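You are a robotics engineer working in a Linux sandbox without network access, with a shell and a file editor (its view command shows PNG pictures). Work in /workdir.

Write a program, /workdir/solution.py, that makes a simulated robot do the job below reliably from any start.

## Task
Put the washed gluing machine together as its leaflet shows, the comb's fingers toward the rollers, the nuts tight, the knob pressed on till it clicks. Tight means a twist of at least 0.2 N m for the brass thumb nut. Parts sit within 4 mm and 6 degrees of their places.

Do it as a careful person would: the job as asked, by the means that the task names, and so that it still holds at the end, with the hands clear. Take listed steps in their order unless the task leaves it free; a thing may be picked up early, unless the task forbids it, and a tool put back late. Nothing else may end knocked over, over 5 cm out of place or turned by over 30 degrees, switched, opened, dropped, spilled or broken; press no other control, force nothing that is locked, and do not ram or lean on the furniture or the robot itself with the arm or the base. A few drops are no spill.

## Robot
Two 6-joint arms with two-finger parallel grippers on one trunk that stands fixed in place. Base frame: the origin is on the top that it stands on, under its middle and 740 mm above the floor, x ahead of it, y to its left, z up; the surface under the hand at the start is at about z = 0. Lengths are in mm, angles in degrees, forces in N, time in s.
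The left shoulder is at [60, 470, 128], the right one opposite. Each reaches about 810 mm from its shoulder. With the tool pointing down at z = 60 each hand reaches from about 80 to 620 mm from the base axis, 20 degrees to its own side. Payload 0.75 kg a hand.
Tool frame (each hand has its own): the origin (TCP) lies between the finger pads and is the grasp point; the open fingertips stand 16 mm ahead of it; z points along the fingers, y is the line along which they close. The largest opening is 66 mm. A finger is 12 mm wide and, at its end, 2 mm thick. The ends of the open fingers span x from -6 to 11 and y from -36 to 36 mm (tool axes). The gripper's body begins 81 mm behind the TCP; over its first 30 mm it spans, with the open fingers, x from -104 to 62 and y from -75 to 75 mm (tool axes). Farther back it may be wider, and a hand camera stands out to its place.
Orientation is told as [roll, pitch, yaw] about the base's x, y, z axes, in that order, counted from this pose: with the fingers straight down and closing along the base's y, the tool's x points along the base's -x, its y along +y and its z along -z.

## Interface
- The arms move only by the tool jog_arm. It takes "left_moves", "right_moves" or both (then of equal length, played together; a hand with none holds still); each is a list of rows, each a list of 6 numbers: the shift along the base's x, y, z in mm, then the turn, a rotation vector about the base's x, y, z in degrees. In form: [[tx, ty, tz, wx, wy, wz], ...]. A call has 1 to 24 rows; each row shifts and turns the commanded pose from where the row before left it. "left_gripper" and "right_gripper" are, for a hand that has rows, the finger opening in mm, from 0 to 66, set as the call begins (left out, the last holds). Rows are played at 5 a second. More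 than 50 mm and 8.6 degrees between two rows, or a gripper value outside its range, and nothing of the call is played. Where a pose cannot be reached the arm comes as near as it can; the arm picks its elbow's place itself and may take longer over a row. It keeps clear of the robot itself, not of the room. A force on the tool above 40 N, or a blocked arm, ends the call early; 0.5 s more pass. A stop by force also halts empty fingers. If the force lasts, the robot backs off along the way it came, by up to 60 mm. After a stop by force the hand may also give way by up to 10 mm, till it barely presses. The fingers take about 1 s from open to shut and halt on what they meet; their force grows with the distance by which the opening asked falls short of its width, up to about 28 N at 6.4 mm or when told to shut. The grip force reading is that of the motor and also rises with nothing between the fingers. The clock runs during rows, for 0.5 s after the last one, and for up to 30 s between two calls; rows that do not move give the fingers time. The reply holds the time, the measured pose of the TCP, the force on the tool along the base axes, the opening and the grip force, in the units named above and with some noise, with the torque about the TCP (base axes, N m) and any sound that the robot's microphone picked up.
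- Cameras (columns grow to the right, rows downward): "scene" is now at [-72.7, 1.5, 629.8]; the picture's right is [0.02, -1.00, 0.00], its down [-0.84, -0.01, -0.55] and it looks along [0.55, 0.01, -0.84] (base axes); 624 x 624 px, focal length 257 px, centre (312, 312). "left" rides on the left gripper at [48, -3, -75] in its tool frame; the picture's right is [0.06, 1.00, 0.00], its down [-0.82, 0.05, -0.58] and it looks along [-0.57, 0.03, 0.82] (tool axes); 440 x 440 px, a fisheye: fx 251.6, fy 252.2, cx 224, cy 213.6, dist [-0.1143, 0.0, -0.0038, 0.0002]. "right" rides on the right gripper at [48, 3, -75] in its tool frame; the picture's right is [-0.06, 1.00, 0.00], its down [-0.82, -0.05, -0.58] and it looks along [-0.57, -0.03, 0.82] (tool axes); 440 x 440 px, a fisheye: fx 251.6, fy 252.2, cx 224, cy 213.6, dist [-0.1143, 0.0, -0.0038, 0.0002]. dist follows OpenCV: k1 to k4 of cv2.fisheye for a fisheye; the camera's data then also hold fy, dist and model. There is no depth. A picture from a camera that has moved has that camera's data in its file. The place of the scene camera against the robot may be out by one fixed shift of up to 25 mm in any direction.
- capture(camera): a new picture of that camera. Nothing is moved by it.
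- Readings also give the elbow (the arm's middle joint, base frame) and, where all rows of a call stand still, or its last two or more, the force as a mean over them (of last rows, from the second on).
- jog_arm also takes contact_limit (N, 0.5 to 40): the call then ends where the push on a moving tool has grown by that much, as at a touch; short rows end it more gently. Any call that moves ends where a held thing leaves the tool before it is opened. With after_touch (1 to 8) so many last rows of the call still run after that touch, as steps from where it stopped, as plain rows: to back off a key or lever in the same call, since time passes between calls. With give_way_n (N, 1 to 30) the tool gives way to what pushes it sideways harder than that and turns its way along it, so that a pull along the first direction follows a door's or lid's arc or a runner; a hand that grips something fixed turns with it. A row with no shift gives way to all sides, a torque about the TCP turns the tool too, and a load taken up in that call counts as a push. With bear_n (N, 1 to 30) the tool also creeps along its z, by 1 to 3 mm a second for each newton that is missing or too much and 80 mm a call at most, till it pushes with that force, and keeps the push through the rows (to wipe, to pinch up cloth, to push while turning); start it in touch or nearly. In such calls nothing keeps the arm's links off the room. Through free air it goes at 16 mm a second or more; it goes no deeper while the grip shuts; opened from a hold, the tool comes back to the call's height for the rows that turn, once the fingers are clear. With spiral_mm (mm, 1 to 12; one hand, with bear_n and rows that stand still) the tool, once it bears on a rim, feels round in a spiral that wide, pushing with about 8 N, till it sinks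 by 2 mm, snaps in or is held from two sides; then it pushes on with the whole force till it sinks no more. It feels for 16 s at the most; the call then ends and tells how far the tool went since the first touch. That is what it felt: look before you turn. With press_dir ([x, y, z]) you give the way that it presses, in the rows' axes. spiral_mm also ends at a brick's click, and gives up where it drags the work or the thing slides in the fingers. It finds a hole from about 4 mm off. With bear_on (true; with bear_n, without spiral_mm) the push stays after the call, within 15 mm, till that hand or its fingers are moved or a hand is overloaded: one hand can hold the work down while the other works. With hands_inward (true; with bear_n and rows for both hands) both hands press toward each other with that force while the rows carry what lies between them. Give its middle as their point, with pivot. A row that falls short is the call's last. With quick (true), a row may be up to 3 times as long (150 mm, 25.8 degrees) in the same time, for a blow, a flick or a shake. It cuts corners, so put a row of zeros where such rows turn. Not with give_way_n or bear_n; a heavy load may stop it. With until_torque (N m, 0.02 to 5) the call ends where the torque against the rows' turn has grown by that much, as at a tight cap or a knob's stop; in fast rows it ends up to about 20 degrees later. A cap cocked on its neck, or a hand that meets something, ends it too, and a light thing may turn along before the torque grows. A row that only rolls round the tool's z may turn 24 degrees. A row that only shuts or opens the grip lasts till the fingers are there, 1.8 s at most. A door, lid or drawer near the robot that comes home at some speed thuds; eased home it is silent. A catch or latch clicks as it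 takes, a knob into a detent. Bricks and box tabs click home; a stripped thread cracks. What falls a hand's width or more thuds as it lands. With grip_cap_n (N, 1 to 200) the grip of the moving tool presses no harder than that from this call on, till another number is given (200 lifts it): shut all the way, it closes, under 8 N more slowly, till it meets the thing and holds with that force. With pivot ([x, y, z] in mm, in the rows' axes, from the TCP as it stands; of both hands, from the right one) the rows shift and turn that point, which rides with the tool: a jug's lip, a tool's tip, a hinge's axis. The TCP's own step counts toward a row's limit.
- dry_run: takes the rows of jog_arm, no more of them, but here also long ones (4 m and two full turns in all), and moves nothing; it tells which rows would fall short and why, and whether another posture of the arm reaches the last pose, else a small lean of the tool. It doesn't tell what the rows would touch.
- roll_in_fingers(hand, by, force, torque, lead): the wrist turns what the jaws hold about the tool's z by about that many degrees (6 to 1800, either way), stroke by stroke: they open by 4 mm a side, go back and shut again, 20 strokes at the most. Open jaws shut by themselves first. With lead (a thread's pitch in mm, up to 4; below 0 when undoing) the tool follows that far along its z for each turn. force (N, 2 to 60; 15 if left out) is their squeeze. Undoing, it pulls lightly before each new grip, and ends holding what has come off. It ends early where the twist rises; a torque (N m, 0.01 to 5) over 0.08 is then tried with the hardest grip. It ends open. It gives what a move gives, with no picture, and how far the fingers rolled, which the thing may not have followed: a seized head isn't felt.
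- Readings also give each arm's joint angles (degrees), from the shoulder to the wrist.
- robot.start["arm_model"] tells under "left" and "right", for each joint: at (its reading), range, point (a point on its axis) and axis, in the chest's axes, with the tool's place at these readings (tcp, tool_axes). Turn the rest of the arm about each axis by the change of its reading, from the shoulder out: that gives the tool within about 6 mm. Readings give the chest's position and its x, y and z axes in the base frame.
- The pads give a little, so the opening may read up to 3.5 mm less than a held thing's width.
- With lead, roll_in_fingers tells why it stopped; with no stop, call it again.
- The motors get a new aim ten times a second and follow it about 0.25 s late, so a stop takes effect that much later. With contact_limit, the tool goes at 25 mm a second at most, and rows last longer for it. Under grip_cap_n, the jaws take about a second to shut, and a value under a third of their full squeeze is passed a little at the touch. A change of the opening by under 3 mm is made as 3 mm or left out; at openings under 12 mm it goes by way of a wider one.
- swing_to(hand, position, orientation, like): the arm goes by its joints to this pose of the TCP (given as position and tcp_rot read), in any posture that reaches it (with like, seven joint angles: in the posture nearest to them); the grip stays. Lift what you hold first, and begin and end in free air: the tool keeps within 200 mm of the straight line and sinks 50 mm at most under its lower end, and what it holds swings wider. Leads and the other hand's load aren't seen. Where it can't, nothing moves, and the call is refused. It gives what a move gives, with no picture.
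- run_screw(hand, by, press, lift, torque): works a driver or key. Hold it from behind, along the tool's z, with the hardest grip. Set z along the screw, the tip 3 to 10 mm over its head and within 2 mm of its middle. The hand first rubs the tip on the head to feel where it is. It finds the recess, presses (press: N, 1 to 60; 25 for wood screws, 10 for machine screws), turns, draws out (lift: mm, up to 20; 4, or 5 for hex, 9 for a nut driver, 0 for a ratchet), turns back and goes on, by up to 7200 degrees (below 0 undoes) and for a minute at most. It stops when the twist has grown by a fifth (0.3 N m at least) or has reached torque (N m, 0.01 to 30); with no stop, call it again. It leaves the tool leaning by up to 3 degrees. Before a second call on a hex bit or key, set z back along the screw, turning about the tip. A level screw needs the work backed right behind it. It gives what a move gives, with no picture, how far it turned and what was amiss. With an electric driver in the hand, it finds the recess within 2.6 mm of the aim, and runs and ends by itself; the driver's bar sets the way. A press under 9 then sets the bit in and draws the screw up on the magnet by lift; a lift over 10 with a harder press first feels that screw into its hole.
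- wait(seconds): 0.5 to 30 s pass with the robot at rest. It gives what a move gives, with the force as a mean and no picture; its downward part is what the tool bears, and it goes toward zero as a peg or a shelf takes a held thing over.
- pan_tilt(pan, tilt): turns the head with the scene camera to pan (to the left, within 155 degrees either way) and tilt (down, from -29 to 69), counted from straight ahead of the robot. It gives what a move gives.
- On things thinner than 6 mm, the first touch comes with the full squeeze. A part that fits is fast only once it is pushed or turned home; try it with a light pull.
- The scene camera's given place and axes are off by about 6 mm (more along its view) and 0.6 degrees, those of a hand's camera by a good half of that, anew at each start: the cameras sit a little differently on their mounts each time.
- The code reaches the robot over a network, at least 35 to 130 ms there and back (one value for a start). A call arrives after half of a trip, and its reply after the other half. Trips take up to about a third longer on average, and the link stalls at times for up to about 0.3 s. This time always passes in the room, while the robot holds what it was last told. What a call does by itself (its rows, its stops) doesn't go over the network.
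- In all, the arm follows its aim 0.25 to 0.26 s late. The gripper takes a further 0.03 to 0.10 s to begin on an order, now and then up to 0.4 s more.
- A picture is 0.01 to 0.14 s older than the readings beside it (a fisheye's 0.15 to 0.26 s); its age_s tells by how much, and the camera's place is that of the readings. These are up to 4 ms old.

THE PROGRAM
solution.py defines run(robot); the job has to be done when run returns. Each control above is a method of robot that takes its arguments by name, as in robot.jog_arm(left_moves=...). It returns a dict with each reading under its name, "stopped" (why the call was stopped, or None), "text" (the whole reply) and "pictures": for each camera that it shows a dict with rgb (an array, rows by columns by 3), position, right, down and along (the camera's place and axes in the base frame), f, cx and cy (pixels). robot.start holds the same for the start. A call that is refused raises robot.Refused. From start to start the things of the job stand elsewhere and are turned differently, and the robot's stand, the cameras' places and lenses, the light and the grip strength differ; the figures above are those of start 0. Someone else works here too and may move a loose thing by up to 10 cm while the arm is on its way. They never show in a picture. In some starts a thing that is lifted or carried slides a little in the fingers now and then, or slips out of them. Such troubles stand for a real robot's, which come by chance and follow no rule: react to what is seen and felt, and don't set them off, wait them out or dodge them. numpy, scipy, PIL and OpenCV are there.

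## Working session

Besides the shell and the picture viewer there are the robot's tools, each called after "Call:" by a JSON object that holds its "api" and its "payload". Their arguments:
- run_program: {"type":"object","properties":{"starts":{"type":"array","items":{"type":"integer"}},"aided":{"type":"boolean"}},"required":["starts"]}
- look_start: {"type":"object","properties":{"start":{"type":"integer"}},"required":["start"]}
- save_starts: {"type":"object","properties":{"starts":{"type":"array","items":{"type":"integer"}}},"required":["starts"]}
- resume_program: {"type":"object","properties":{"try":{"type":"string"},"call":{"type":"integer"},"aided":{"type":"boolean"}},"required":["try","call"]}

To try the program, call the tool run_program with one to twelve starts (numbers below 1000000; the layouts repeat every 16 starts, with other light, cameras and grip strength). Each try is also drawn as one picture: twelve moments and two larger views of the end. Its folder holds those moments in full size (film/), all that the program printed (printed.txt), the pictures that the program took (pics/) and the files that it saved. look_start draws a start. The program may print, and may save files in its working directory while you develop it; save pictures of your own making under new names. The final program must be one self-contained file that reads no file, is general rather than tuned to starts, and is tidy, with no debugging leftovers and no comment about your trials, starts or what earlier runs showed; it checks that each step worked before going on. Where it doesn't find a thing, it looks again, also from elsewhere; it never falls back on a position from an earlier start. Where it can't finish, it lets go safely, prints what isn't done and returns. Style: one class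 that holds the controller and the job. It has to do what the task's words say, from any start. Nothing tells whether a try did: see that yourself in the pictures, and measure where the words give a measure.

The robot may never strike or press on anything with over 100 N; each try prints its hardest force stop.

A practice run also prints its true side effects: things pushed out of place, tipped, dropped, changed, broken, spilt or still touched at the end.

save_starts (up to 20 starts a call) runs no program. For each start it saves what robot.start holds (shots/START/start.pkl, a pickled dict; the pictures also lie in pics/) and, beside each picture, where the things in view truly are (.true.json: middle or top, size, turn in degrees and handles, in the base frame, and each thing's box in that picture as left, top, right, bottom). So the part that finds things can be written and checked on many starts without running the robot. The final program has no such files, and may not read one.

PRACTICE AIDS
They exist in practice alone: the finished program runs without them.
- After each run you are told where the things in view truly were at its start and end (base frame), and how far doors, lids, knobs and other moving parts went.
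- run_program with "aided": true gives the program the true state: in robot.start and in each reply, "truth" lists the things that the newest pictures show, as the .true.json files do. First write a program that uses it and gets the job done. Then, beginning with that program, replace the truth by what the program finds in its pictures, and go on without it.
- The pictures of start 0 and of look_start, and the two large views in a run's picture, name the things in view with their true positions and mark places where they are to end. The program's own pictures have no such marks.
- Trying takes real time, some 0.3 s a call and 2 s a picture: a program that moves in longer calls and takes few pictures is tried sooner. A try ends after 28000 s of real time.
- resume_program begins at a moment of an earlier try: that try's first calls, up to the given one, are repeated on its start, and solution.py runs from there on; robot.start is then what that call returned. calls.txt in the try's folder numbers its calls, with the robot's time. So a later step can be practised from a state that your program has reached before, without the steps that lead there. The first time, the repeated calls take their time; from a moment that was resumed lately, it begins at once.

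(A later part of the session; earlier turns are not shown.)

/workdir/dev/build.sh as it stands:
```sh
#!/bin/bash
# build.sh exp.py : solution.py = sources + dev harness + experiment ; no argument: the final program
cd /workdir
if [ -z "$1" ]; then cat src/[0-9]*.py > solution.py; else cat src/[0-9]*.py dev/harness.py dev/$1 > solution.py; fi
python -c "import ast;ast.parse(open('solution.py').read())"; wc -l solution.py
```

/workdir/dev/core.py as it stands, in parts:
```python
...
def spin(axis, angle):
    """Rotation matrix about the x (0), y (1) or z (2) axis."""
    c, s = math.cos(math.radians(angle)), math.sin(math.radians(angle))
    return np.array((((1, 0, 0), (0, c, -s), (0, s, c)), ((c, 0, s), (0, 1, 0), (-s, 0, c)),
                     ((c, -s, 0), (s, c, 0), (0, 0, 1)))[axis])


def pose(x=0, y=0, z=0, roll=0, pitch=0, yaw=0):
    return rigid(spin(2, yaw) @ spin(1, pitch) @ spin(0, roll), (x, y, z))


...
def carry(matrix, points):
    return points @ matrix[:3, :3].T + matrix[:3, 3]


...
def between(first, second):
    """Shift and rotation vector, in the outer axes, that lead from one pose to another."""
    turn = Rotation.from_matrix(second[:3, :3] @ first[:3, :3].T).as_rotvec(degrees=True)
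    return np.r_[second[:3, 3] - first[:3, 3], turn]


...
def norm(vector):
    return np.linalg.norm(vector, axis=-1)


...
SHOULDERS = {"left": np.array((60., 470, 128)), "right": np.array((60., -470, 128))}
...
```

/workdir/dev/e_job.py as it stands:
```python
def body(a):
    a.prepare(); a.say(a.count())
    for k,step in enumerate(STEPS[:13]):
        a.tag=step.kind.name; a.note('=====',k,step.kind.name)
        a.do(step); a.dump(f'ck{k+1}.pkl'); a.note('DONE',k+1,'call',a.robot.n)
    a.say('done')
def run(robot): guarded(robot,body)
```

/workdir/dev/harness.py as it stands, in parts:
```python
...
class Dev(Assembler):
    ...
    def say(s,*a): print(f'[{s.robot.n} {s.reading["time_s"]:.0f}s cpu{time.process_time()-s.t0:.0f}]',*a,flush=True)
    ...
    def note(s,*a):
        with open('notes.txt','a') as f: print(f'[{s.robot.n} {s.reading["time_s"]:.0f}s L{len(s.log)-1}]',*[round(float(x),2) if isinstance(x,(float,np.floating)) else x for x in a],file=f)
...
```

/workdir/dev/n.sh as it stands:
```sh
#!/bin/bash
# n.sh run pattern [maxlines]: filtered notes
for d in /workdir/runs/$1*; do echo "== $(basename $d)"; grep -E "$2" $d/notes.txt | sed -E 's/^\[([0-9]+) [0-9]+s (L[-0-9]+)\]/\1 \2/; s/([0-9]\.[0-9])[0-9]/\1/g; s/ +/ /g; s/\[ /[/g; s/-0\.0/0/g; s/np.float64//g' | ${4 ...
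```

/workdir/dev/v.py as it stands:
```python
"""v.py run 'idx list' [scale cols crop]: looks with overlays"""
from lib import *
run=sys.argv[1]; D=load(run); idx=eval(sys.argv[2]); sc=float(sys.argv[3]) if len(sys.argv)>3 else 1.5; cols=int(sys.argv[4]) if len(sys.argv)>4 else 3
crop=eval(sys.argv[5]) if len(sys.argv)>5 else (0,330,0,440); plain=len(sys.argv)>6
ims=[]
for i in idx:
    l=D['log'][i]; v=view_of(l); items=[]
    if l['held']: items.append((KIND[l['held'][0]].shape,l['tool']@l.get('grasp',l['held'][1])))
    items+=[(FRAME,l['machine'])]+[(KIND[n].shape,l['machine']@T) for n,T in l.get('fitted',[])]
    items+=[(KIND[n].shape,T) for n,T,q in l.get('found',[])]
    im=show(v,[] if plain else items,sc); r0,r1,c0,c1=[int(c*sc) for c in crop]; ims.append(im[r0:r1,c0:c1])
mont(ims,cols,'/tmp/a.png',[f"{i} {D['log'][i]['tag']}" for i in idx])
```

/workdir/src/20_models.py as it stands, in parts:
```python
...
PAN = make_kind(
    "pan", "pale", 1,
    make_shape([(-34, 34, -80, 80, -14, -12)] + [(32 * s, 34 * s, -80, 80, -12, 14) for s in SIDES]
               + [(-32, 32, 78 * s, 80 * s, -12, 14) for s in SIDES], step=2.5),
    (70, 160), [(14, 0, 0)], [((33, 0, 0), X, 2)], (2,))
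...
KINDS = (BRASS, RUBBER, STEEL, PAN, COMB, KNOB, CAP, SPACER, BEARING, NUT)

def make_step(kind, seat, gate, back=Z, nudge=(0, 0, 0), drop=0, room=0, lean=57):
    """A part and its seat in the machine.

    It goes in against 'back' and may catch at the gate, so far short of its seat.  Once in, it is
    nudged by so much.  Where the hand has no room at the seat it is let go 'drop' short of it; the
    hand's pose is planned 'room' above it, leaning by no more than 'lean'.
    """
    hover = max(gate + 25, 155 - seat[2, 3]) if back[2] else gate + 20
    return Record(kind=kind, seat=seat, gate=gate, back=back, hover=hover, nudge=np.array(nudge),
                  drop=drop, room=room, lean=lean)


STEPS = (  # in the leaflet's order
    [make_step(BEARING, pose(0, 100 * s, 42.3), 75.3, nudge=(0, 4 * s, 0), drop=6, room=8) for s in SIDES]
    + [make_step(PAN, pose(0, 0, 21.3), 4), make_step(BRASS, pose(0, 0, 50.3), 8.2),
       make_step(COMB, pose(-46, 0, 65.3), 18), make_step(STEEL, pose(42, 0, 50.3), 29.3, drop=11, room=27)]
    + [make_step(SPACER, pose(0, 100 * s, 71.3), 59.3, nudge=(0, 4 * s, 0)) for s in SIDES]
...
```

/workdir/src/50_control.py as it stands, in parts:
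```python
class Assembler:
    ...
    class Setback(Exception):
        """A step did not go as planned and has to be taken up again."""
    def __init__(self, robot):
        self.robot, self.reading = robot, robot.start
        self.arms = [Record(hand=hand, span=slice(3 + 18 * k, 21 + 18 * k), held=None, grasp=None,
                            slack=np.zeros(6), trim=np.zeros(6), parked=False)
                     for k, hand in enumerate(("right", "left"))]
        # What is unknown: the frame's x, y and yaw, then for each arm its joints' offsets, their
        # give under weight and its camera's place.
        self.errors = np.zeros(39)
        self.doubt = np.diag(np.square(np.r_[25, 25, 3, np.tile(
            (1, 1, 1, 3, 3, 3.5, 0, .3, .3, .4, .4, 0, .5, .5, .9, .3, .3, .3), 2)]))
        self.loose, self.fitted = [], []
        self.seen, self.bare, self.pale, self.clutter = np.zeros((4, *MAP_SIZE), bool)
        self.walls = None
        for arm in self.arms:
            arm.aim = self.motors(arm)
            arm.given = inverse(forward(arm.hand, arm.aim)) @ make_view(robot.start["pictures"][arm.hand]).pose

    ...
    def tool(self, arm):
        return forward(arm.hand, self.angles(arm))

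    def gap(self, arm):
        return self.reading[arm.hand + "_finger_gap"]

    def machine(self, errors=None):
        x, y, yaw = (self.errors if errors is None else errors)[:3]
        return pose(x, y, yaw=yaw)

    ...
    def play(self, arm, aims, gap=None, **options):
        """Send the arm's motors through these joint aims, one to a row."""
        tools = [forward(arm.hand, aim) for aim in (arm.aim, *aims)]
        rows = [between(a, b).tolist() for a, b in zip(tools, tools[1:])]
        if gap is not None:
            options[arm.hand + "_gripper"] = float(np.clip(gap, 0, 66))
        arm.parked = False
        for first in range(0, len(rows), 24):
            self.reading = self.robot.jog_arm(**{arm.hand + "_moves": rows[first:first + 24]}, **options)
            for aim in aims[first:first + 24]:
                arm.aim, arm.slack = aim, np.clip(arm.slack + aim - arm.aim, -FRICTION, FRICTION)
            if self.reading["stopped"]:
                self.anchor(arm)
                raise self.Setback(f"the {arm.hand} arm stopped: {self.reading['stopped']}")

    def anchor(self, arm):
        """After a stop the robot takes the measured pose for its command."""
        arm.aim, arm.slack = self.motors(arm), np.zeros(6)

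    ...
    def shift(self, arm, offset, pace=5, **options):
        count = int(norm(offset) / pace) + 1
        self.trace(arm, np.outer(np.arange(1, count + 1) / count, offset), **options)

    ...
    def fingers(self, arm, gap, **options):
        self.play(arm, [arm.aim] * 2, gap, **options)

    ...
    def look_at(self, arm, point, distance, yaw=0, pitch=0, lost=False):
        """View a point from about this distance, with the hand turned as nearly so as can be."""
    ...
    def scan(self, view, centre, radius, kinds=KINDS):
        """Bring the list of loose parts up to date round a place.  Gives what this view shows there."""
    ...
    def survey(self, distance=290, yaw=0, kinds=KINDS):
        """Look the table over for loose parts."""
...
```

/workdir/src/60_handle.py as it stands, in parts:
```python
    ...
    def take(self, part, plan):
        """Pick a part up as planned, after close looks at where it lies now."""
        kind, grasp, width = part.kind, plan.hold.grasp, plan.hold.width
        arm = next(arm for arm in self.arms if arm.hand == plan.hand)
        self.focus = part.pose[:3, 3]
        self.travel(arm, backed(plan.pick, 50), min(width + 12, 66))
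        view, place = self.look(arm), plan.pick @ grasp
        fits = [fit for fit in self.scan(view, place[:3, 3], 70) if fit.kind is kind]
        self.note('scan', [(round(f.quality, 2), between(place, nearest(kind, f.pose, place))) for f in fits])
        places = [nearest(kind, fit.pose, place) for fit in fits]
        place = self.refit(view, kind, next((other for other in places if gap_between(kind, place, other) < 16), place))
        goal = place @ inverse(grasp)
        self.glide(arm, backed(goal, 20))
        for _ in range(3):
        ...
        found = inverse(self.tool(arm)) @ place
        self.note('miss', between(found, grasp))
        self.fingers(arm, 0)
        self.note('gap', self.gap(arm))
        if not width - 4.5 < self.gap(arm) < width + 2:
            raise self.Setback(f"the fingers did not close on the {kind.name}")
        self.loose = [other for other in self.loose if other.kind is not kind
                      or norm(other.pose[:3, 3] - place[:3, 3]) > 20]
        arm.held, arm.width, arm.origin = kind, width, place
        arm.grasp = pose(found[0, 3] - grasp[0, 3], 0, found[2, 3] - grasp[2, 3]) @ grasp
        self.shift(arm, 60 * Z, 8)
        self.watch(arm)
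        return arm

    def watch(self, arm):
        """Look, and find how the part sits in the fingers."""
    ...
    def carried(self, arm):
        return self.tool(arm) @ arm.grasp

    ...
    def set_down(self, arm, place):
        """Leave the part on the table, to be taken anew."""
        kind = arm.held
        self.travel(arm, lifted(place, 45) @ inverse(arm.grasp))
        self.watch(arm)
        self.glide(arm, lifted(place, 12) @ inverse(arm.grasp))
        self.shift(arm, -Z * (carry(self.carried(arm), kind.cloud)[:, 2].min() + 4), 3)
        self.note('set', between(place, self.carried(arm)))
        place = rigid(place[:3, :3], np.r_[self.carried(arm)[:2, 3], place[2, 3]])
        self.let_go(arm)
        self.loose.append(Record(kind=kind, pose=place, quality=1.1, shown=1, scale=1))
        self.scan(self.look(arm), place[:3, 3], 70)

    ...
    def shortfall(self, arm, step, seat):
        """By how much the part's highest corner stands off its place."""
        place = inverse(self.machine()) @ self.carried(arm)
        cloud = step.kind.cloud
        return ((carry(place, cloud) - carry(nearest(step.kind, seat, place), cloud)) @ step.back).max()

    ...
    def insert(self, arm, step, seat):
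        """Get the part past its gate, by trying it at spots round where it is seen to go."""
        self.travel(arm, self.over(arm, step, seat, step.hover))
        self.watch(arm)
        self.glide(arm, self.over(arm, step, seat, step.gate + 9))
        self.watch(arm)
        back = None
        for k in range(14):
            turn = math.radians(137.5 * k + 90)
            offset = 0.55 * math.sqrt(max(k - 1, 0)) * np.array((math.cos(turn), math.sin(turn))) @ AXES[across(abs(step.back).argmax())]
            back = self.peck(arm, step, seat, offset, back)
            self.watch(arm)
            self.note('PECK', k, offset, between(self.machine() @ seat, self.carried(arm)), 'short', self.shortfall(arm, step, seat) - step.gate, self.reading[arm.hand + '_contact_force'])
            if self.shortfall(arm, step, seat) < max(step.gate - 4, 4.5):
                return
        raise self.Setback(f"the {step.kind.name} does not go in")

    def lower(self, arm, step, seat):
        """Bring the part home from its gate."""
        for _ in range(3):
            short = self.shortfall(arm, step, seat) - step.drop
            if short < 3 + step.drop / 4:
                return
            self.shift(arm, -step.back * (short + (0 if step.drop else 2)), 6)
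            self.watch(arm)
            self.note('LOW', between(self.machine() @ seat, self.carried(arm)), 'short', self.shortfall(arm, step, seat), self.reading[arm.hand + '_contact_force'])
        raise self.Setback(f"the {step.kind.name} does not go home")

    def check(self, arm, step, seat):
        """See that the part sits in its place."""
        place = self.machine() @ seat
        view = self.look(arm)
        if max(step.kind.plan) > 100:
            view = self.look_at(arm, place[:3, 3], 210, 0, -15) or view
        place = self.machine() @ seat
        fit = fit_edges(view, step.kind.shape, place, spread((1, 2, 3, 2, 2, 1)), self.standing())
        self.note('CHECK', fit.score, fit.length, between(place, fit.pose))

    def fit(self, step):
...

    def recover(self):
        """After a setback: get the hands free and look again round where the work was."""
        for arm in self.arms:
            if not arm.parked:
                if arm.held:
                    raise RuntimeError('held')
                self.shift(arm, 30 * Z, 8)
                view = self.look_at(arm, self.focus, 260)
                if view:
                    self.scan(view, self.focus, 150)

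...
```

View /workdir/runs/021_start22/film.png

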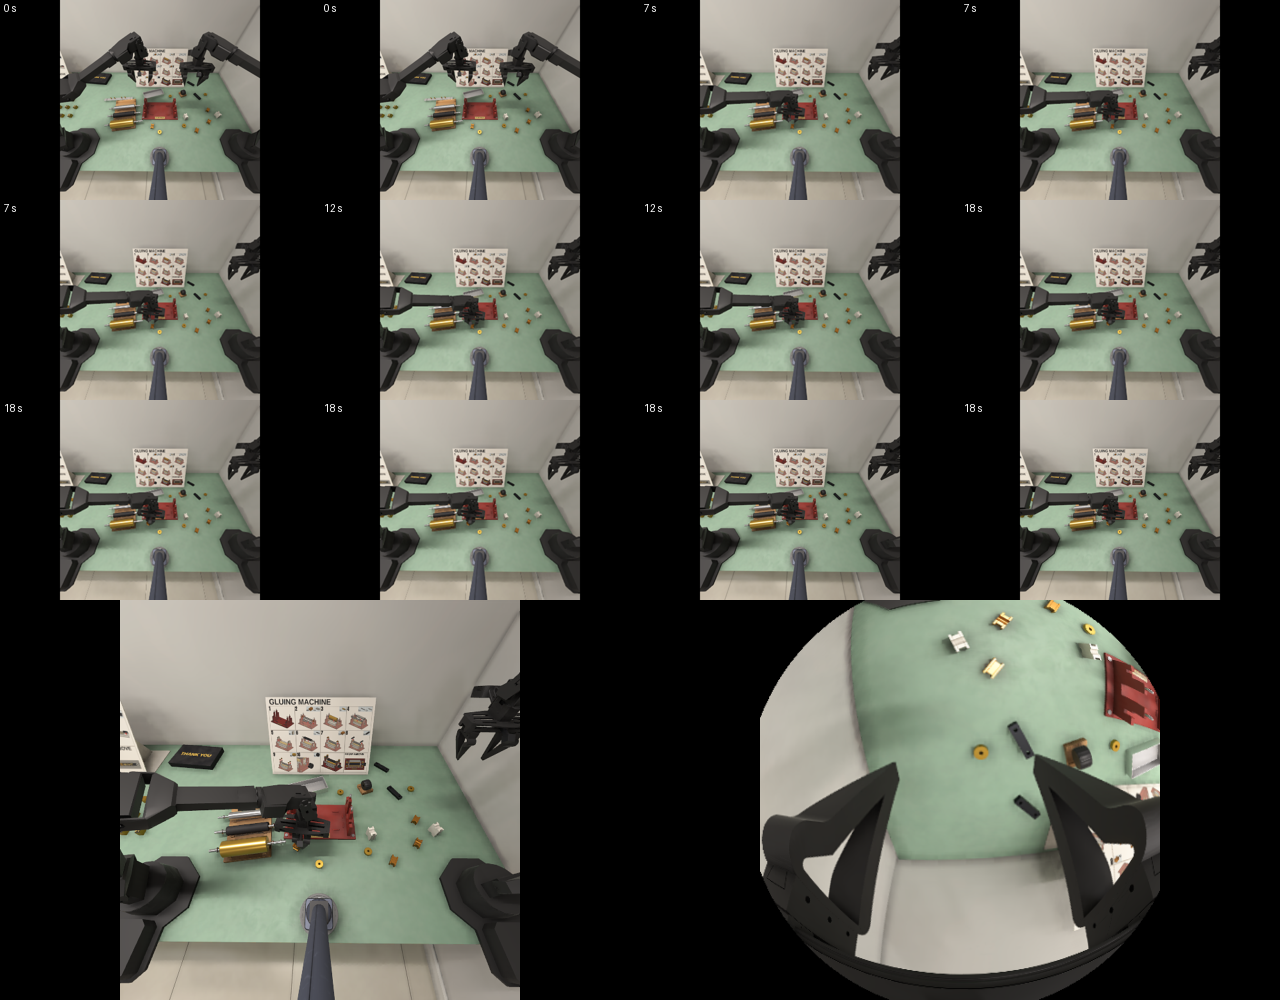

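```bash
cd /workdir && python - <<'EOF'
import re
p='src/60_handle.py'; s=open(p).read()
a=s.index('    def lower(self'); b=s.index('    def check(self')
s=s[:a]+'''    def lower(self, arm, step, seat):
        """Bring the part home from its gate."""
        for attempt in range(3):
            short = self.shortfall(arm, step, seat) - step.drop
            if short < step.slack + attempt:
                return
            self.shift(arm, -step.back * (short + (0 if step.drop else 2)), 6)
            self.watch(arm)
            self.note('LOW', between(self.machine() @ seat, self.carried(arm)), 'short', self.shortfall(arm, step, seat), self.reading[arm.hand + '_contact_force'])
        raise self.Setback(f"the {step.kind.name} does not go home")

'''+s[b:]
s=s.replace("< max(step.gate - 4, 4.5):","< max(step.gate - 4, step.slack + 1):")
s=s.replace("self.shift(arm, -Z * (carry(self.carried(arm), kind.cloud)[:, 2].min() + 4), 3)","self.shift(arm, Z * (place[2, 3] - self.carried(arm)[2, 3] - 3), 3)")
a=s.index('    def recover(self')
s=s[:a]+'''    def missing(self):
        return [kind for kind in KINDS if sum(part.kind is kind for part in self.loose + self.fitted) < kind.count]

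    def search(self):
        """Look for what is missing: where the work was, round that place, then all over the table."""
        for k in range(7):
            point = self.focus + spin(2, 120 * k + 30 * k) @ X * (110 * (k > 0))
            for arm in sorted(self.arms, key=lambda arm: norm(point - SHOULDERS[arm.hand])):
                view = self.look_at(arm, point * (1, 1, 0), 260, 40 * (k % 3 - 1) * (k > 0))
                if view:
                    self.scan(view, point, 160)
                    break
            if not self.missing():
                return
        self.survey(240, 60, self.missing())

    def recover(self):
        """After a setback: get the hands free and look again round where the work was."""
        for arm in self.arms:
            if not arm.parked:
                if arm.held:
                    self.shift(arm, Z * max(165 - carry(self.carried(arm), arm.held.cloud)[:, 2].min(), 0), 10)
                    self.set_down(arm, arm.origin)
                else:
                    self.fingers(arm, min(arm.width + 12, 66))
                    self.shift(arm, 30 * Z, 8)
        self.search()

    def do(self, step):
        for attempt in range(6):
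            try:
                if attempt:
                    self.recover()
                return self.fit(step)
            except self.Setback as setback:
                self.say("Setback:", setback)
        raise RuntimeError('gave up')
'''
s=s.replace("        self.focus = part.pose[:3, 3]\n","        self.focus, arm.width = part.pose[:3, 3], width\n")
s=s.replace("arm.held, arm.width, arm.origin = kind, width, place","arm.held, arm.origin = kind, place")
open(p,'w').write(s)
p='src/50_control.py'; s=open(p).read()
s=s.replace('''            if self.reading["stopped"]:
                self.anchor(arm)
                raise self.Setback(f"the {arm.hand} arm stopped: {self.reading['stopped']}")
''','''            stopped = self.reading["stopped"] or ""
            if stopped:
                self.anchor(arm)
            if arm.held and gap is None and ("left the tool" in stopped or self.gap(arm) < arm.width - 6):
                kind, arm.held, self.focus = arm.held, None, self.tool(arm)[:3, 3]
                raise self.Setback(f"the {kind.name} slipped out of the {arm.hand} hand at {self.focus}")
            if stopped:
                raise self.Setback(f"the {arm.hand} arm stopped: {stopped}")
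''')
s=s.replace("held=None, grasp=None,","held=None, grasp=None, width=54,")
open(p,'w').write(s)
p='src/20_models.py'; s=open(p).read()
s=s.replace("drop=0, room=0, lean=57):","drop=0, room=0, lean=57, slack=3):").replace("drop=drop, room=room, lean=lean)","drop=drop, room=room, lean=lean, slack=slack)")
s=s.replace("make_step(PAN, pose(0, 0, 21.3), 4)","make_step(PAN, pose(0, 0, 21.3), 4, slack=5)")
s=s.replace("drop=6, room=8)","drop=6, room=8, slack=4.5)").replace("drop=11, room=27)","drop=11, room=27, slack=5)")
open(p,'w').write(s)
EOF
grep -n "def let_go" -A6 src/60_handle.py; dev/build.sh e_job.py
```

```text
66:    def let_go(self, arm):
67-        """Open the fingers a little and draw them off upward."""
68-        self.fingers(arm, arm.width + 6)
69-        arm.held = None
70-        self.shift(arm, 45 * Z, 8)
71-
72-    def set_down(self, arm, place):
1563 solution.py
```

Call:
{"api": "run_program", "payload": {"starts": [19,22,28]}}

```text
start 19: the program ran to its end; ended at 817 s after 448 calls; force stops 0; side effects: none; picture: runs/022_start19/film.png
truly, at the start (base frame, mm): 
truly, at the end (base frame, mm): glue pan middle [301.0, -49.0, 22.0], turned 90.0 degrees; white spacer block middle [300.0, -150.0, 73.0], turned 90.0 degrees; black cap bar middle [300.0, -151.0, 117.0], turned 90.0 degrees; bronze half bearing middle [300.0, 50.0, 44.0], turned 90.0 degrees; white spacer block middle [300.0, 50.0, 73.0], turned -90.0 degrees; bronze half bearing middle [300.0, 50.0, 102.0], turned 90.0 degrees; black cap bar middle [300.0, 50.0, 117.0], turned 90.0 degrees; brass glue roller middle [300.0, -58.0, 52.0], turned -180.0 degrees; rubber feed roller middle [300.0, -50.0, 94.0], turned 0.0 degrees; steel metering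 roller middle [342.0, -49.0, 52.0], turned 0.0 degrees; pick-off comb middle [263.0, -50.0, 67.0], turned -90.0 degrees; brass thumb nut middle [307.0, -201.0, 7.0], turned 142.0 degrees; brass thumb nut middle [107.0, -110.0, 7.0], turned -75.0 degrees; brass thumb nut middle [397.0, -216.0, 7.0], turned 151.0 degrees; brass thumb nut middle [259.0, -424.0, 7.0], turned -65.0 degrees; black winding knob middle [454.0, -317.0, 31.0], turned 21.0 degrees
[0 0s cpu0] complete
[219 398s cpu29] Setback: no free way for the right arm
[303 560s cpu49] Setback: the bearing does not lie where it was seen
[448 817s cpu74] done

start 22: the program ran to its end; ended at 792 s after 434 calls; force stops 0; side effects: none; picture: runs/022_start22/film.png
truly, at the start (base frame, mm): 
truly, at the end (base frame, mm): glue pan middle [301.0, -1.0, 22.0], turned -90.0 degrees; white spacer block middle [300.0, -100.0, 73.0], turned -90.0 degrees; bronze half bearing middle [300.0, 100.0, 102.0], turned 90.0 degrees; black cap bar middle [300.0, 100.0, 117.0], turned -90.0 degrees; white spacer block middle [300.0, 100.0, 73.0], turned -90.0 degrees; bronze half bearing middle [300.0, -101.0, 102.0], turned 90.0 degrees; black cap bar middle [300.0, -100.0, 117.0], turned 90.0 degrees; brass glue roller middle [300.0, -9.0, 52.0], turned 180.0 degrees; rubber feed roller middle [301.0, -1.0, 94.0], turned 0.0 degrees; steel metering roller middle [342.0, 1.0, 52.0], turned 0.0 degrees; pick-off comb middle [263.0, 0.0, 67.0], turned -90.0 degrees; brass thumb nut middle [140.0, 1.0, 7.0], turned -20.0 degrees; brass thumb nut middle [183.0, -160.0, 7.0], turned 173.0 degrees; brass thumb nut middle [453.0, -375.0, 7.0], turned -138.0 degrees; brass thumb nut middle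 [433.0, -83.0, 7.0], turned 0.0 degrees; black winding knob middle [454.0, -187.0, 31.0], turned 20.0 degrees
[0 0s cpu0] complete
[261 477s cpu40] Setback: the rubber roller slipped out of the left hand at [248.62 250.81  77.73]
[434 792s cpu66] done

start 28: the program ran to its end; ended at 954 s after 561 calls; force stops 1, the hardest at 40 N; side effects: gl bar1 is still touched; picture: runs/022_start28/film.png
truly, at the start (base frame, mm): 
truly, at the end (base frame, mm): glue pan middle [201.0, -49.0, 22.0], turned -90.0 degrees; bronze half bearing middle [200.0, -150.0, 44.0], turned -90.0 degrees; white spacer block middle [200.0, -150.0, 73.0], turned 90.0 degrees; bronze half bearing middle [200.0, 50.0, 102.0], turned -90.0 degrees; black cap bar middle [239.0, -454.0, 6.0], turned 137.0 degrees; bronze half bearing middle [200.0, 50.0, 44.0], turned 90.0 degrees; white spacer block middle [200.0, 50.0, 73.0], turned 90.0 degrees; bronze half bearing middle [200.0, -151.0, 102.0], turned -90.0 degrees; black cap bar middle [142.0, 82.0, 160.0], turned -87.0 degrees; brass glue roller middle [200.0, -59.0, 52.0], turned -180.0 degrees; rubber feed roller middle [200.0, -50.0, 94.0], turned 0.0 degrees; steel metering roller middle [242.0, -49.0, 52.0], turned 180.0 degrees; pick-off comb middle [163.0, -50.0, 67.0], turned -90.0 degrees; brass thumb nut middle [327.0, -358.0, 7.0], turned -134.0 degrees; brass thumb nut middle [48.0, -347.0, 7.0], turned 173.0 degrees; brass thumb nut middle [357.0, -524.0, 7.0], turned 160.0 degrees
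[0 0s cpu0] complete
[277 483s cpu35] Setback: the right arm stopped: stopped in row 3 (right hand): the force on the tool passed its limit at 40 N (the readings are from after the stop); the commanded pose is now the measured one
[367 622s cpu45] Setback: the cap bar does not go home
[405 687s cpu51] Setback: the cap bar does not go home
[446 757s cpu58] Setback: the cap bar does not go home
[486 823s cpu64] Setback: the cap bar does not go home
[531 898s cpu70] Setback: the cap bar does not go home
[560 954s cpu75] EXC Refused('row 1 steps farther than a row can; nothing moved') ['do:1488', 'fit:1447', 'insert:1417', 'peck:1400', 'line_up:1060', 'play:992', 'g:1512', 'call:68', '_answer:54']
```

```bash
cd /workdir && dev/n.sh 022_start19 "PECK|LOW|CHECK|PLAN|DONE" 100 | tail -n +11 | sed -E 's/tool z.*//; s/\[0 0 0\] //; s/\[0.0 0.0 0.0\] //'
```

```text
60 L16 DONE 2 call 60
60 L16 PLAN pan right 0.6 True [471.3 -46.9 12.9] 
81 L22 PECK 0 [1.1 0.4 1.4 1.5 -0.2 0.2] short -0.3 [-0.6, 0.2, 4.4]
86 L24 CHECK 0.6 482.0 [0.7 0.7 0.1 -0.1 -1.0 0]
86 L24 DONE 3 call 86
86 L24 PLAN brass roller left 0.7 True [163.3 218.5 34.2] 
106 L30 PECK 0 [-0.9 2.3 2.1 0.5 -0.1 0.1] short -5.0 [0.7, -0.1, 4.8]
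108 L31 LOW [-0.9 2.7 2.1 0.4 -0.2 0.1] short 3.0 [0.5, -0.9, 9.0]
113 L33 CHECK 0.6 250.6 [0.9 -1.8 0 0.1 0 0]
113 L33 DONE 4 call 113
113 L33 PLAN comb left 35.4 False [404.8 225.1 5.8] 
133 L38 PLAN comb left 2.4 True [500.4 340.6 11.0] 
157 L44 PECK 0 [-0.8 0 9.9 -0.1 -0.2 0.0] short -7.7 [1.0, -0.9, 0.5]
159 L45 LOW [-0.4 -0.5 0.7 0.1 -0.2 0.0] short 1.1 [0.9, -2.1, 9.9]
164 L47 CHECK 0.7 434.8 [0.0 -0.2 0.5 0.2 -0.2 0.1]
164 L47 DONE 5 call 164
164 L47 PLAN steel roller left 4.0 True [288.6 255.3 22.3] 
183 L53 PECK 0 [-0.4 -0.3 8.7 4.3 0.4 0] short -12.1 [5.4, -8.2, -3.2]
185 L54 LOW [0.1 -0.7 7.6 3.8 0.3 -0.1] short 15.1 [3.5, -6.6, 0.5]
190 L56 CHECK 0.4 154.0 [1.1 1.0 -2.3 0.3 0.0 0.0]
190 L56 DONE 6 call 190
190 L56 PLAN spacer right 10.1 True [269.6 -299.6 21.0] 
211 L62 PECK 0 [0.1 -0.8 49.7 -0.1 -0.3 -0.2] short -9.4 [-0.6, 2.8, 1.1]
213 L63 LOW [0.2 -0.5 4.3 0.6 -1.3 -0.7] short 4.8 [-0.1, 3.4, 4.0]
215 L64 LOW [0.4 -0.5 1.1 0.6 -1.9 -0.7] short 1.8 [-1.4, 4.7, 10.8]
219 L65 CHECK 0.8 89.2 [0.0 0.2 2.2 0 0.3 -0.2]
219 L65 DONE 7 call 219
219 L65 PLAN spacer right 1.0 True [133.0 -297.3 19.8] 
224 L66 PLAN spacer right 1.0 True [133.0 -297.3 19.8] 
243 L72 PECK 0 [-0.1 0.0 57.5 0.8 -0.5 0] short -1.4 [-2.9, -1.8, 14.3]
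246 L73 PECK 1 [-1.0 -0.9 52.2 0 -0.1 0.0] short -7.0 [0.0, -0.9, 1.3]
248 L74 LOW [-0.3 -0.4 1.4 -0.1 -0.2 -0.3] short 1.5 [-2.6, 0.4, 8.7]
252 L75 CHECK 0.3 124.8 [-0.5 0.2 2.3 3.0 -0.9 -0.1]
252 L75 DONE 8 call 252
252 L75 PLAN rubber roller left 1.0 True [229.5 238.7 23.7] 
276 L81 PECK 0 [-0.6 -1.5 0.4 0.2 -0.5 0] short -7.2 [0.1, 0.2, 2.6]
281 L83 CHECK 0.8 216.2 [0.4 0.3 -1.2 -0.3 0 -0.3]
281 L83 DONE 9 call 281
281 L83 PLAN bearing right 16.4 False [243.8 -364.4 7.8] 
300 L88 PLAN bearing left 2.4 True [149.7 -2.9 7.1] 
308 L90 PLAN bearing left 19.4 False [73.8 -17.5 7.3] 
327 L95 PLAN bearing left 2.4 True [149.2 2.8 6.3] 
346 L101 PECK 0 [-0.7 -0.2 9.7 -0.5 0 0.4] short -7.4 [1.6, -0.5, 1.3]
348 L102 LOW [-0.8 0 -0.1 -0.6 1.1 0.3] short 0.2 [0.7, -0.5, 8.1]
351 L103 CHECK 0.6 98.6 [-0.9 0.2 0.1 0.1 0 0.0]
351 L103 DONE 10 call 351
351 L103 PLAN bearing right 7.4 True [183.9 -325.1 6.5] 
373 L109 PECK 0 [-0.2 0.4 15.0 0.2 -0.3 -0.2] short -2.1 [-2.9, -1.1, 13.2]
378 L110 PECK 1 [-0.5 0.6 14.7 -0.4 -0.2 -0.2] short -2.4 [-2.6, -0.6, 11.6]
383 L111 PECK 2 [0.5 0.0 0.0] [-0.5 0.4 14.8 -0.4 -0.3 -0.1] short -2.3 [-3.0, -0.2, 12.1]
386 L112 PECK 3 [-0.6 0.4 0.0] [-0.2 0.6 14.9 -0.6 -0.2 -0.2] short -2.2 [-1.9, -1.2, 13.1]
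391 L113 PECK 4 [0.1 -0.9 0.0] [-0.8 -0.6 10.2 0.2 1.6 0.5] short -6.5 [-1.0, 0.8, 1.6]
393 L114 LOW [-0.7 -0.3 1.0 0.6 1.8 0.4] short 1.6 [-2.8, -1.4, 12.7]
396 L115 CHECK 0.6 120.7 [-0.8 -0.3 0.9 -0.2 0.1 -0.1]
396 L115 DONE 11 call 396
396 L115 PLAN cap bar right 10.8 True [622.1 -342.1 5.3] 
418 L121 PECK 0 [0.1 -0.2 13.9 0.0 0.1 -0.1] short -8.3 [0.5, 1.6, 0.8]
420 L122 LOW [0.4 -0.7 0.9 0.0 1.0 -0.2] short 1.6 [-0.6, 4.0, 4.3]
423 L123 CHECK 0.6 179.1 [0.6 0.0 -1.7 0 -0.3 0]
423 L123 DONE 12 call 423
423 L123 PLAN cap bar right 0.0 True [377.4 -318.8 5.0] 
443 L129 PECK 0 [0.0 -0.7 13.5 0.1 -0.5 0] short -8.4 [-0.4, 1.0, 0.2]
445 L130 LOW [0.7 -0.3 0.1 0.5 0.5 -0.2] short 0.5 [0.1, 1.8, 4.5]
448 L131 CHECK 0.7 151.9 [1.0 -0.6 -0.5 0.2 -0.3 0]
448 L131 DONE 13 call 448
```

```bash
cd /workdir && dev/n.sh 022_start28 "PECK|LOW|CHECK|PLAN|DONE" 120 | tail -n +14 | sed -E 's/tool z.*//; s/\[0 0 0\] //; s/\[0.0 0.0 0.0\] //' | head -70
```

```text
83 L22 PECK 0 [0.4 1.9 3.2 1.7 0.4 0.3] short 1.9 [0.1, -0.4, 5.5]
85 L23 LOW [0.6 1.9 3.3 1.7 0.5 0.3] short 6.1 [-2.2, -3.5, 18.2]
87 L24 LOW [1.0 1.8 3.2 1.6 1.0 0.4] short 6.1 [-3.8, -7.0, 23.8]
92 L26 CHECK 0.8 482.2 [1.0 0.9 -0.4 -0.1 -0.5 0]
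92 L26 DONE 3 call 92
92 L26 PLAN brass roller left 0.1 True [44.8 201.4 35.8] 
115 L32 PECK 0 [-0.4 -1.1 1.1 0.9 -0.3 0.0] short -5.1 [0.0, 1.6, 1.0]
117 L33 LOW [-0.5 -0.5 1.1 0.9 -0.3 0.0] short 3.0 [1.7, -3.4, 8.6]
122 L35 CHECK 0.7 260.6 [0.7 -0.1 -0.1 -0.1 0 -0.1]
122 L35 DONE 4 call 122
122 L35 PLAN comb left 1.2 True [292.8 230.3 14.3] 
142 L41 PECK 0 [-0.3 0.0 11.2 -0.4 -0.1 -0.2] short -5.9 [0.6, -1.3, 0.8]
144 L42 LOW [-0.4 0.3 1.8 0.5 -0.2 -0.2] short 2.8 [0.4, -1.7, 12.0]
149 L44 CHECK 0.7 369.1 [0.0 0.0 1.2 -0.4 0.6 -0.2]
149 L44 DONE 5 call 149
149 L44 PLAN steel roller left 1.6 True [174.6 187.5 24.7] 
170 L50 PECK 0 [0 1.3 1.0 0.6 0.3 0.1] short -26.8 [1.2, -2.1, -5.3]
175 L52 CHECK 0.4 154.9 [0.9 0.7 -1.4 -0.4 0.0 0.0]
175 L52 DONE 6 call 175
175 L52 PLAN spacer right 3.9 True [316.3 -117.2 20.6] 
197 L58 PECK 0 [-0.1 0.4 48.9 0.2 -0.1 0.4] short -10.2 [0.3, 3.6, 1.9]
199 L59 LOW [0.0 0.2 2.0 0.3 0.1 0.7] short 2.1 [-0.8, 0.4, 3.4]
203 L60 CHECK 0.6 89.6 [-0.2 0.5 0.7 0.4 -0.3 0.1]
203 L60 DONE 7 call 203
203 L60 PLAN spacer right 3.9 True [450.8 -336.5 20.7] 
225 L66 PECK 0 [-0.1 0.0 52.0 0.1 -0.4 0] short -7.1 [0.3, 0.9, 1.7]
227 L67 LOW [0 0.0 1.2 0.4 -0.4 0] short 1.4 [2.0, 1.0, 9.7]
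231 L68 CHECK 0.3 76.1 [0.0 1.3 3.3 -0.8 -0.3 -0.3]
231 L68 DONE 8 call 231
231 L68 PLAN rubber roller left 0.6 True [114.3 193.7 25.7] 
255 L75 PECK 0 [-0.1 -1.2 0.2 0 -0.4 0.2] short -7.8 [0.0, 0.9, 2.0]
260 L77 CHECK 0.7 253.3 [0.9 -1.5 -0.9 -0.3 0.0 0.0]
260 L77 DONE 9 call 260
260 L77 PLAN bearing right 5.5 True [250.2 -375.1 7.8] 
288 L85 PLAN bearing right 5.5 True [173.8 -267.0 7.5] 
310 L91 PECK 0 [-0.3 0 7.9 0.1 1.1 -0.3] short -8.9 [0.5, 2.3, 1.9]
312 L92 LOW [-0.7 0.1 0.5 0.5 1.5 0.0] short 1.0 [0.9, 4.7, 8.9]
315 L93 CHECK 0.6 118.0 [-0.3 0.0 1.8 0.4 -0.4 0]
315 L93 DONE 10 call 315
315 L93 PLAN bearing right 2.4 True [250.5 -379.1 7.7] 
334 L99 PECK 0 [0.5 -0.1 9.0 0.3 -1.0 0.3] short -7.9 [-0.1, 1.8, 1.8]
336 L100 LOW [0.3 0.1 1.8 0.6 -0.9 0.1] short 2.2 [-0.4, -0.9, 12.7]
339 L101 CHECK 0.6 105.7 [-0.1 -0.5 2.3 -0.3 -0.7 -0.5]
339 L101 DONE 11 call 339
339 L101 PLAN cap bar right 3.5 True [305.0 -275.0 5.1] 
361 L107 PECK 0 [0.0 0.6 11.7 -0.6 0.3 0.4] short -10.3 [1.2, 4.3, 0.8]
363 L108 LOW [0.2 0.2 9.5 0.3 0.5 0.5] short 9.9 [-0.4, 3.6, 10.9]
365 L109 LOW [0.1 0.2 9.4 1.3 0.8 0.4] short 10.1 [-2.1, -1.3, 18.6]
367 L110 LOW [0.2 0.7 9.0 1.9 1.3 0.4] short 10.1 [-2.6, -4.2, 25.6]
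379 L113 PLAN cap bar right 3.5 True [299.8 -277.8 5.5] 
399 L119 PECK 0 [0.1 -0.7 9.8 0.3 0.4 0.6] short -12.2 [0.9, 4.2, 1.7]
401 L120 LOW [0.2 -0.7 9.3 1.4 0.9 0.6] short 10.1 [-0.4, 3.4, 12.0]
403 L121 LOW [0.2 -0.4 9.3 2.2 1.1 0.5] short 10.3 [-3.1, -2.7, 19.4]
405 L122 LOW [0.2 0.3 8.5 3.0 1.9 0.6] short 10.2 [-2.8, -4.2, 24.9]
417 L125 PLAN cap bar right 3.4 True [297.2 -282.9 6.7] 
440 L131 PECK 0 [0.0 0.7 14.5 0 0.5 0.3] short -7.5 [0.3, 2.8, 1.2]
442 L132 LOW [0.3 0.1 8.9 0.8 0.8 0.5] short 9.6 [-1.2, 0.1, 13.3]
444 L133 LOW [0.5 0.2 9.0 2.0 0.9 0.5] short 9.9 [-2.6, -2.1, 18.1]
446 L134 LOW [0.6 0.8 8.1 2.5 1.4 0.5] short 9.4 [-3.4, -5.2, 25.3]
458 L137 PLAN cap bar right 3.5 True [292.7 -286.2 5.6] 
480 L144 PECK 0 [0.1 -0.4 11.2 -0.6 0.7 0.3] short -10.5 [0.9, 2.7, 0.0]
482 L145 LOW [-0.1 -0.7 8.9 0.0 1.1 0.3] short 9.6 [-0.3, 1.9, 11.9]
484 L146 LOW [0 -0.7 8.7 1.1 1.1 0.3] short 9.6 [-1.5, -1.0, 17.7]
486 L147 LOW [0.3 -0.2 9.0 1.7 1.0 0.3] short 9.9 [-2.0, -4.6, 25.6]
498 L150 PLAN cap bar right 3.4 True [290.0 -291.5 6.0] 
519 L156 PECK 0 [2.5 0.2 21.4 0.7 0.5 0.5] short -0.5 [-0.4, 3.4, 11.7]
525 L157 PECK 1 [0.1 0.1 10.4 -0.2 1.1 0.5] short -11.2 [-0.1, 4.7, 0.9]
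527 L158 LOW [0.8 -0.2 8.7 0.6 1.1 0.4] short 9.5 [-1.1, 1.5, 13.2]
529 L159 LOW [0.5 0.5 8.2 1.6 1.6 0.3] short 9.5 [-2.1, -2.2, 16.7]
531 L160 LOW [0.5 0.8 7.7 2.3 0.5 0.3] short 8.4 [-3.3, -3.2, 20.8]
```

```bash
cd /workdir && grep "PLAN cap" runs/022_start28/notes.txt | head -2; grep "PLAN cap" runs/022_start19/notes.txt; python dev/v.py 022_start28 "[106,108,110,84,77,101]" 1.5 3 "(40,330,60,400)"
```

```text
[339 581s L101] PLAN cap bar right 3.5 True [ 305.08 -275.06    5.18] tool z [ 0.14 -0.06 -0.99] x [ 0.91 -0.39  0.15]
[379 646s L113] PLAN cap bar right 3.51 True [ 299.85 -277.81    5.57] tool z [-0.14  0.06 -0.99] x [-0.91  0.38  0.16]
[396 727s L115] PLAN cap bar right 10.83 True [ 622.13 -342.16    5.30] tool z [ 0.11  0.45 -0.89] x [0.21 0.86 0.46]
[423 782s L123] PLAN cap bar right 0.01 True [ 377.47 -318.81    5.08] tool z [-0.01 -0.00 -1.00] x [ 0.62 -0.78 -0.00]
```

View /tmp/a.png

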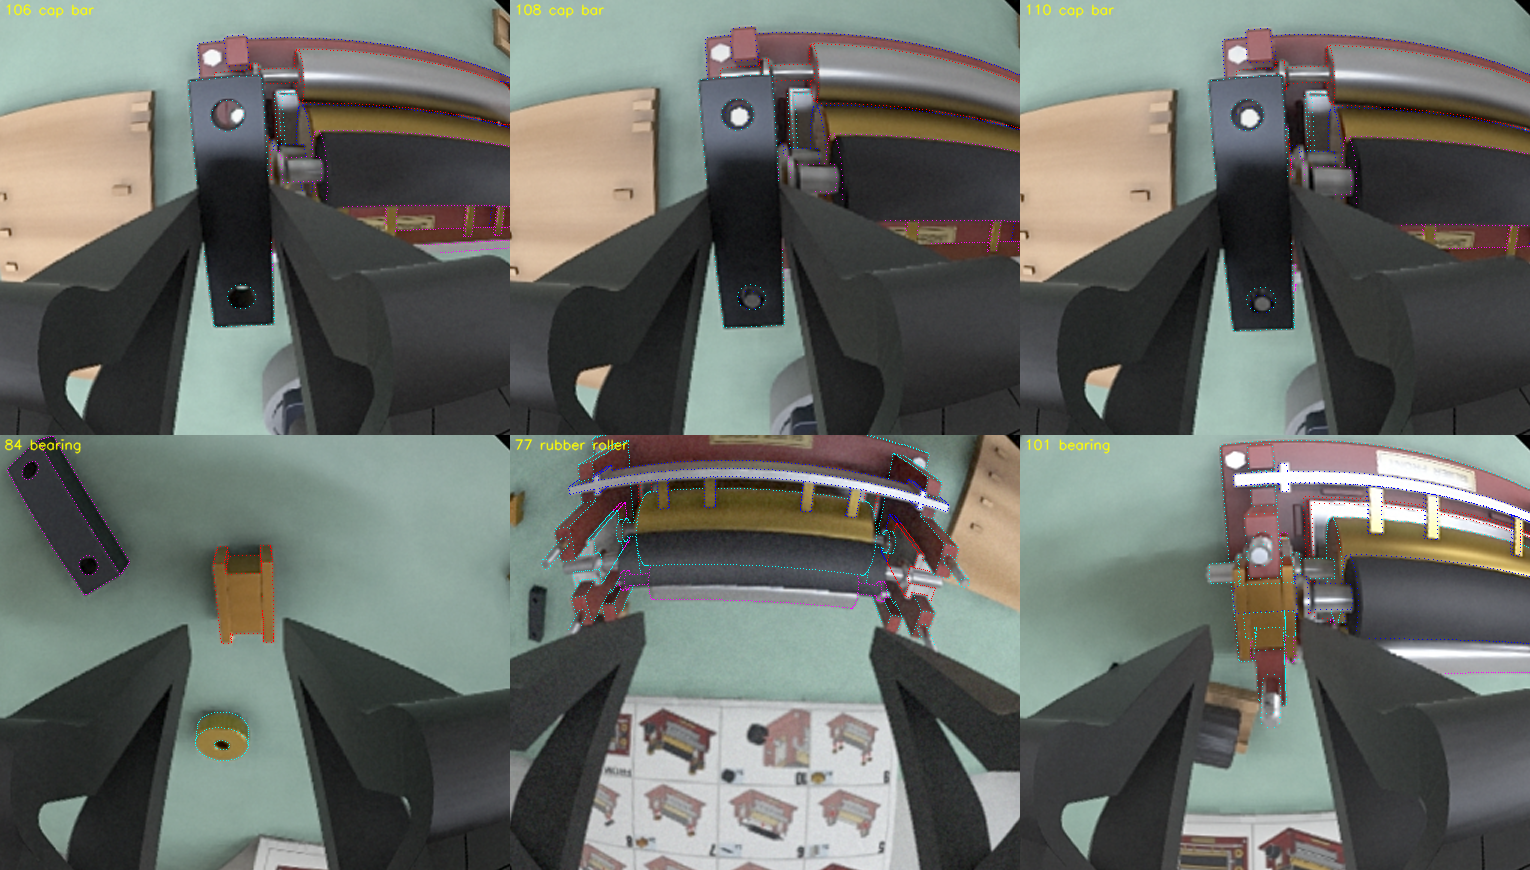

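```bash
cd /workdir && ls runs/022_start28/film; sed -n '/L105/,/L111/p' runs/022_start28/notes.txt | cut -c1-160; sed -n '/\[27[0-9] /p;/\[26[0-9] /p' runs/022_start28/notes.txt | cut -c1-170; python dev/v.py 022_start28 "[108,110]" 3.5 2 "(60,290,140,300)" p
```

```text
00_0s.png
01_43s.png
02_69s.png
03_111s.png
04_161s.png
05_235s.png
06_293s.png
07_412s.png
08_569s.png
09_743s.png
10_831s.png
11_954s.png
[352 606s L105] hold 0.82 130 [-0.22 -0.10  0.40  0.03 -0.17 -0.28] frame 0.83 190
[354 607s L106] hold 0.81 129 [-0.12 -0.02  0.13 -0.01  0.04  0.03] frame 0.84 183
[359 617s L106] line_up 4 [-1.15  0.55  1.06] [0.13 0.06 0.06]
[361 618s L107] hold 0.83 131 [ 0.25  0.00 -0.20 -0.05 -0.44  0.02] frame 0.86 168
[361 618s L107] PECK 0 [0.00 0.00 0.00] [ 0.01  0.64 11.74 -0.62  0.39  0.46] short -10.32 [1.2, 4.3, 0.8]
[363 620s L108] hold 0.84 129 [ 0.05  0.06 -0.22 -0.08 -0.38  0.02] frame 0.80 182
[363 620s L108] LOW [0.27 0.20 9.50 0.39 0.59 0.51] short 9.92 [-0.4, 3.6, 10.9]
[365 621s L109] hold 0.82 127 [-0.05 -0.00  0.09 -0.12 -0.42 -0.05] frame 0.78 173
[365 621s L109] LOW [0.18 0.27 9.42 1.31 0.80 0.46] short 10.12 [-2.1, -1.3, 18.6]
[367 622s L110] hold 0.81 129 [-0.16 -0.07 -0.71 -0.15 -1.00  0.03] frame 0.79 165
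[367 622s L110] LOW [0.27 0.71 9.02 1.90 1.39 0.40] short 10.17 [-2.6, -4.2, 25.6]
[371 632s L111] hold 0.82 129 [ 0.39  0.12 -0.76 -0.02  0.77 -0.13] frame 0.83 85
[260 453s L77] CHECK 0.77 253.36 [ 0.99 -1.55 -0.99 -0.38  0.00  0.03]
[260 453s L77] DONE 9 call 260
[260 453s L77] ===== 9 bearing
[260 453s L77] PLAN bearing right 5.55 True [ 250.22 -375.11    7.87] tool z [ 0.00 -0.00 -1.00] x [-0.91 -0.42 -0.00]
[264 463s L78] scan [(np.float64(1.65), array([-0.23,  1.33, -1.32, -0.01,  0.09,  0.54]))]
[264 463s L78] refit 0.76 [ 0.16  0.05 -0.53 -0.11 -0.01  0.02]
[266 468s L78] line_up 1 [ 0.57 -0.66 -0.36] [ 0.24 -0.50 -0.41]
[267 468s L79] refit 0.67 [ 0.19  0.09 -1.19  0.22 -0.14  0.10]
[268 469s L79] miss [-1.23  1.15 -1.03  0.17  0.67 -0.39]
[269 471s L79] gap 18.2
[271 473s L80] hold 0.68 129 [-0.19 -0.44 -1.53  0.44 -0.37 -0.11] frame 0.67 34
[274 480s L81] hold 0.62 132 [ 0.10  0.14  0.35 -0.37  0.82  1.13] frame 0.76 437
[276 482s L82] hold 0.62 122 [ 0.43  0.21 -0.37 -0.73  0.03  1.91] frame 0.76 379
```

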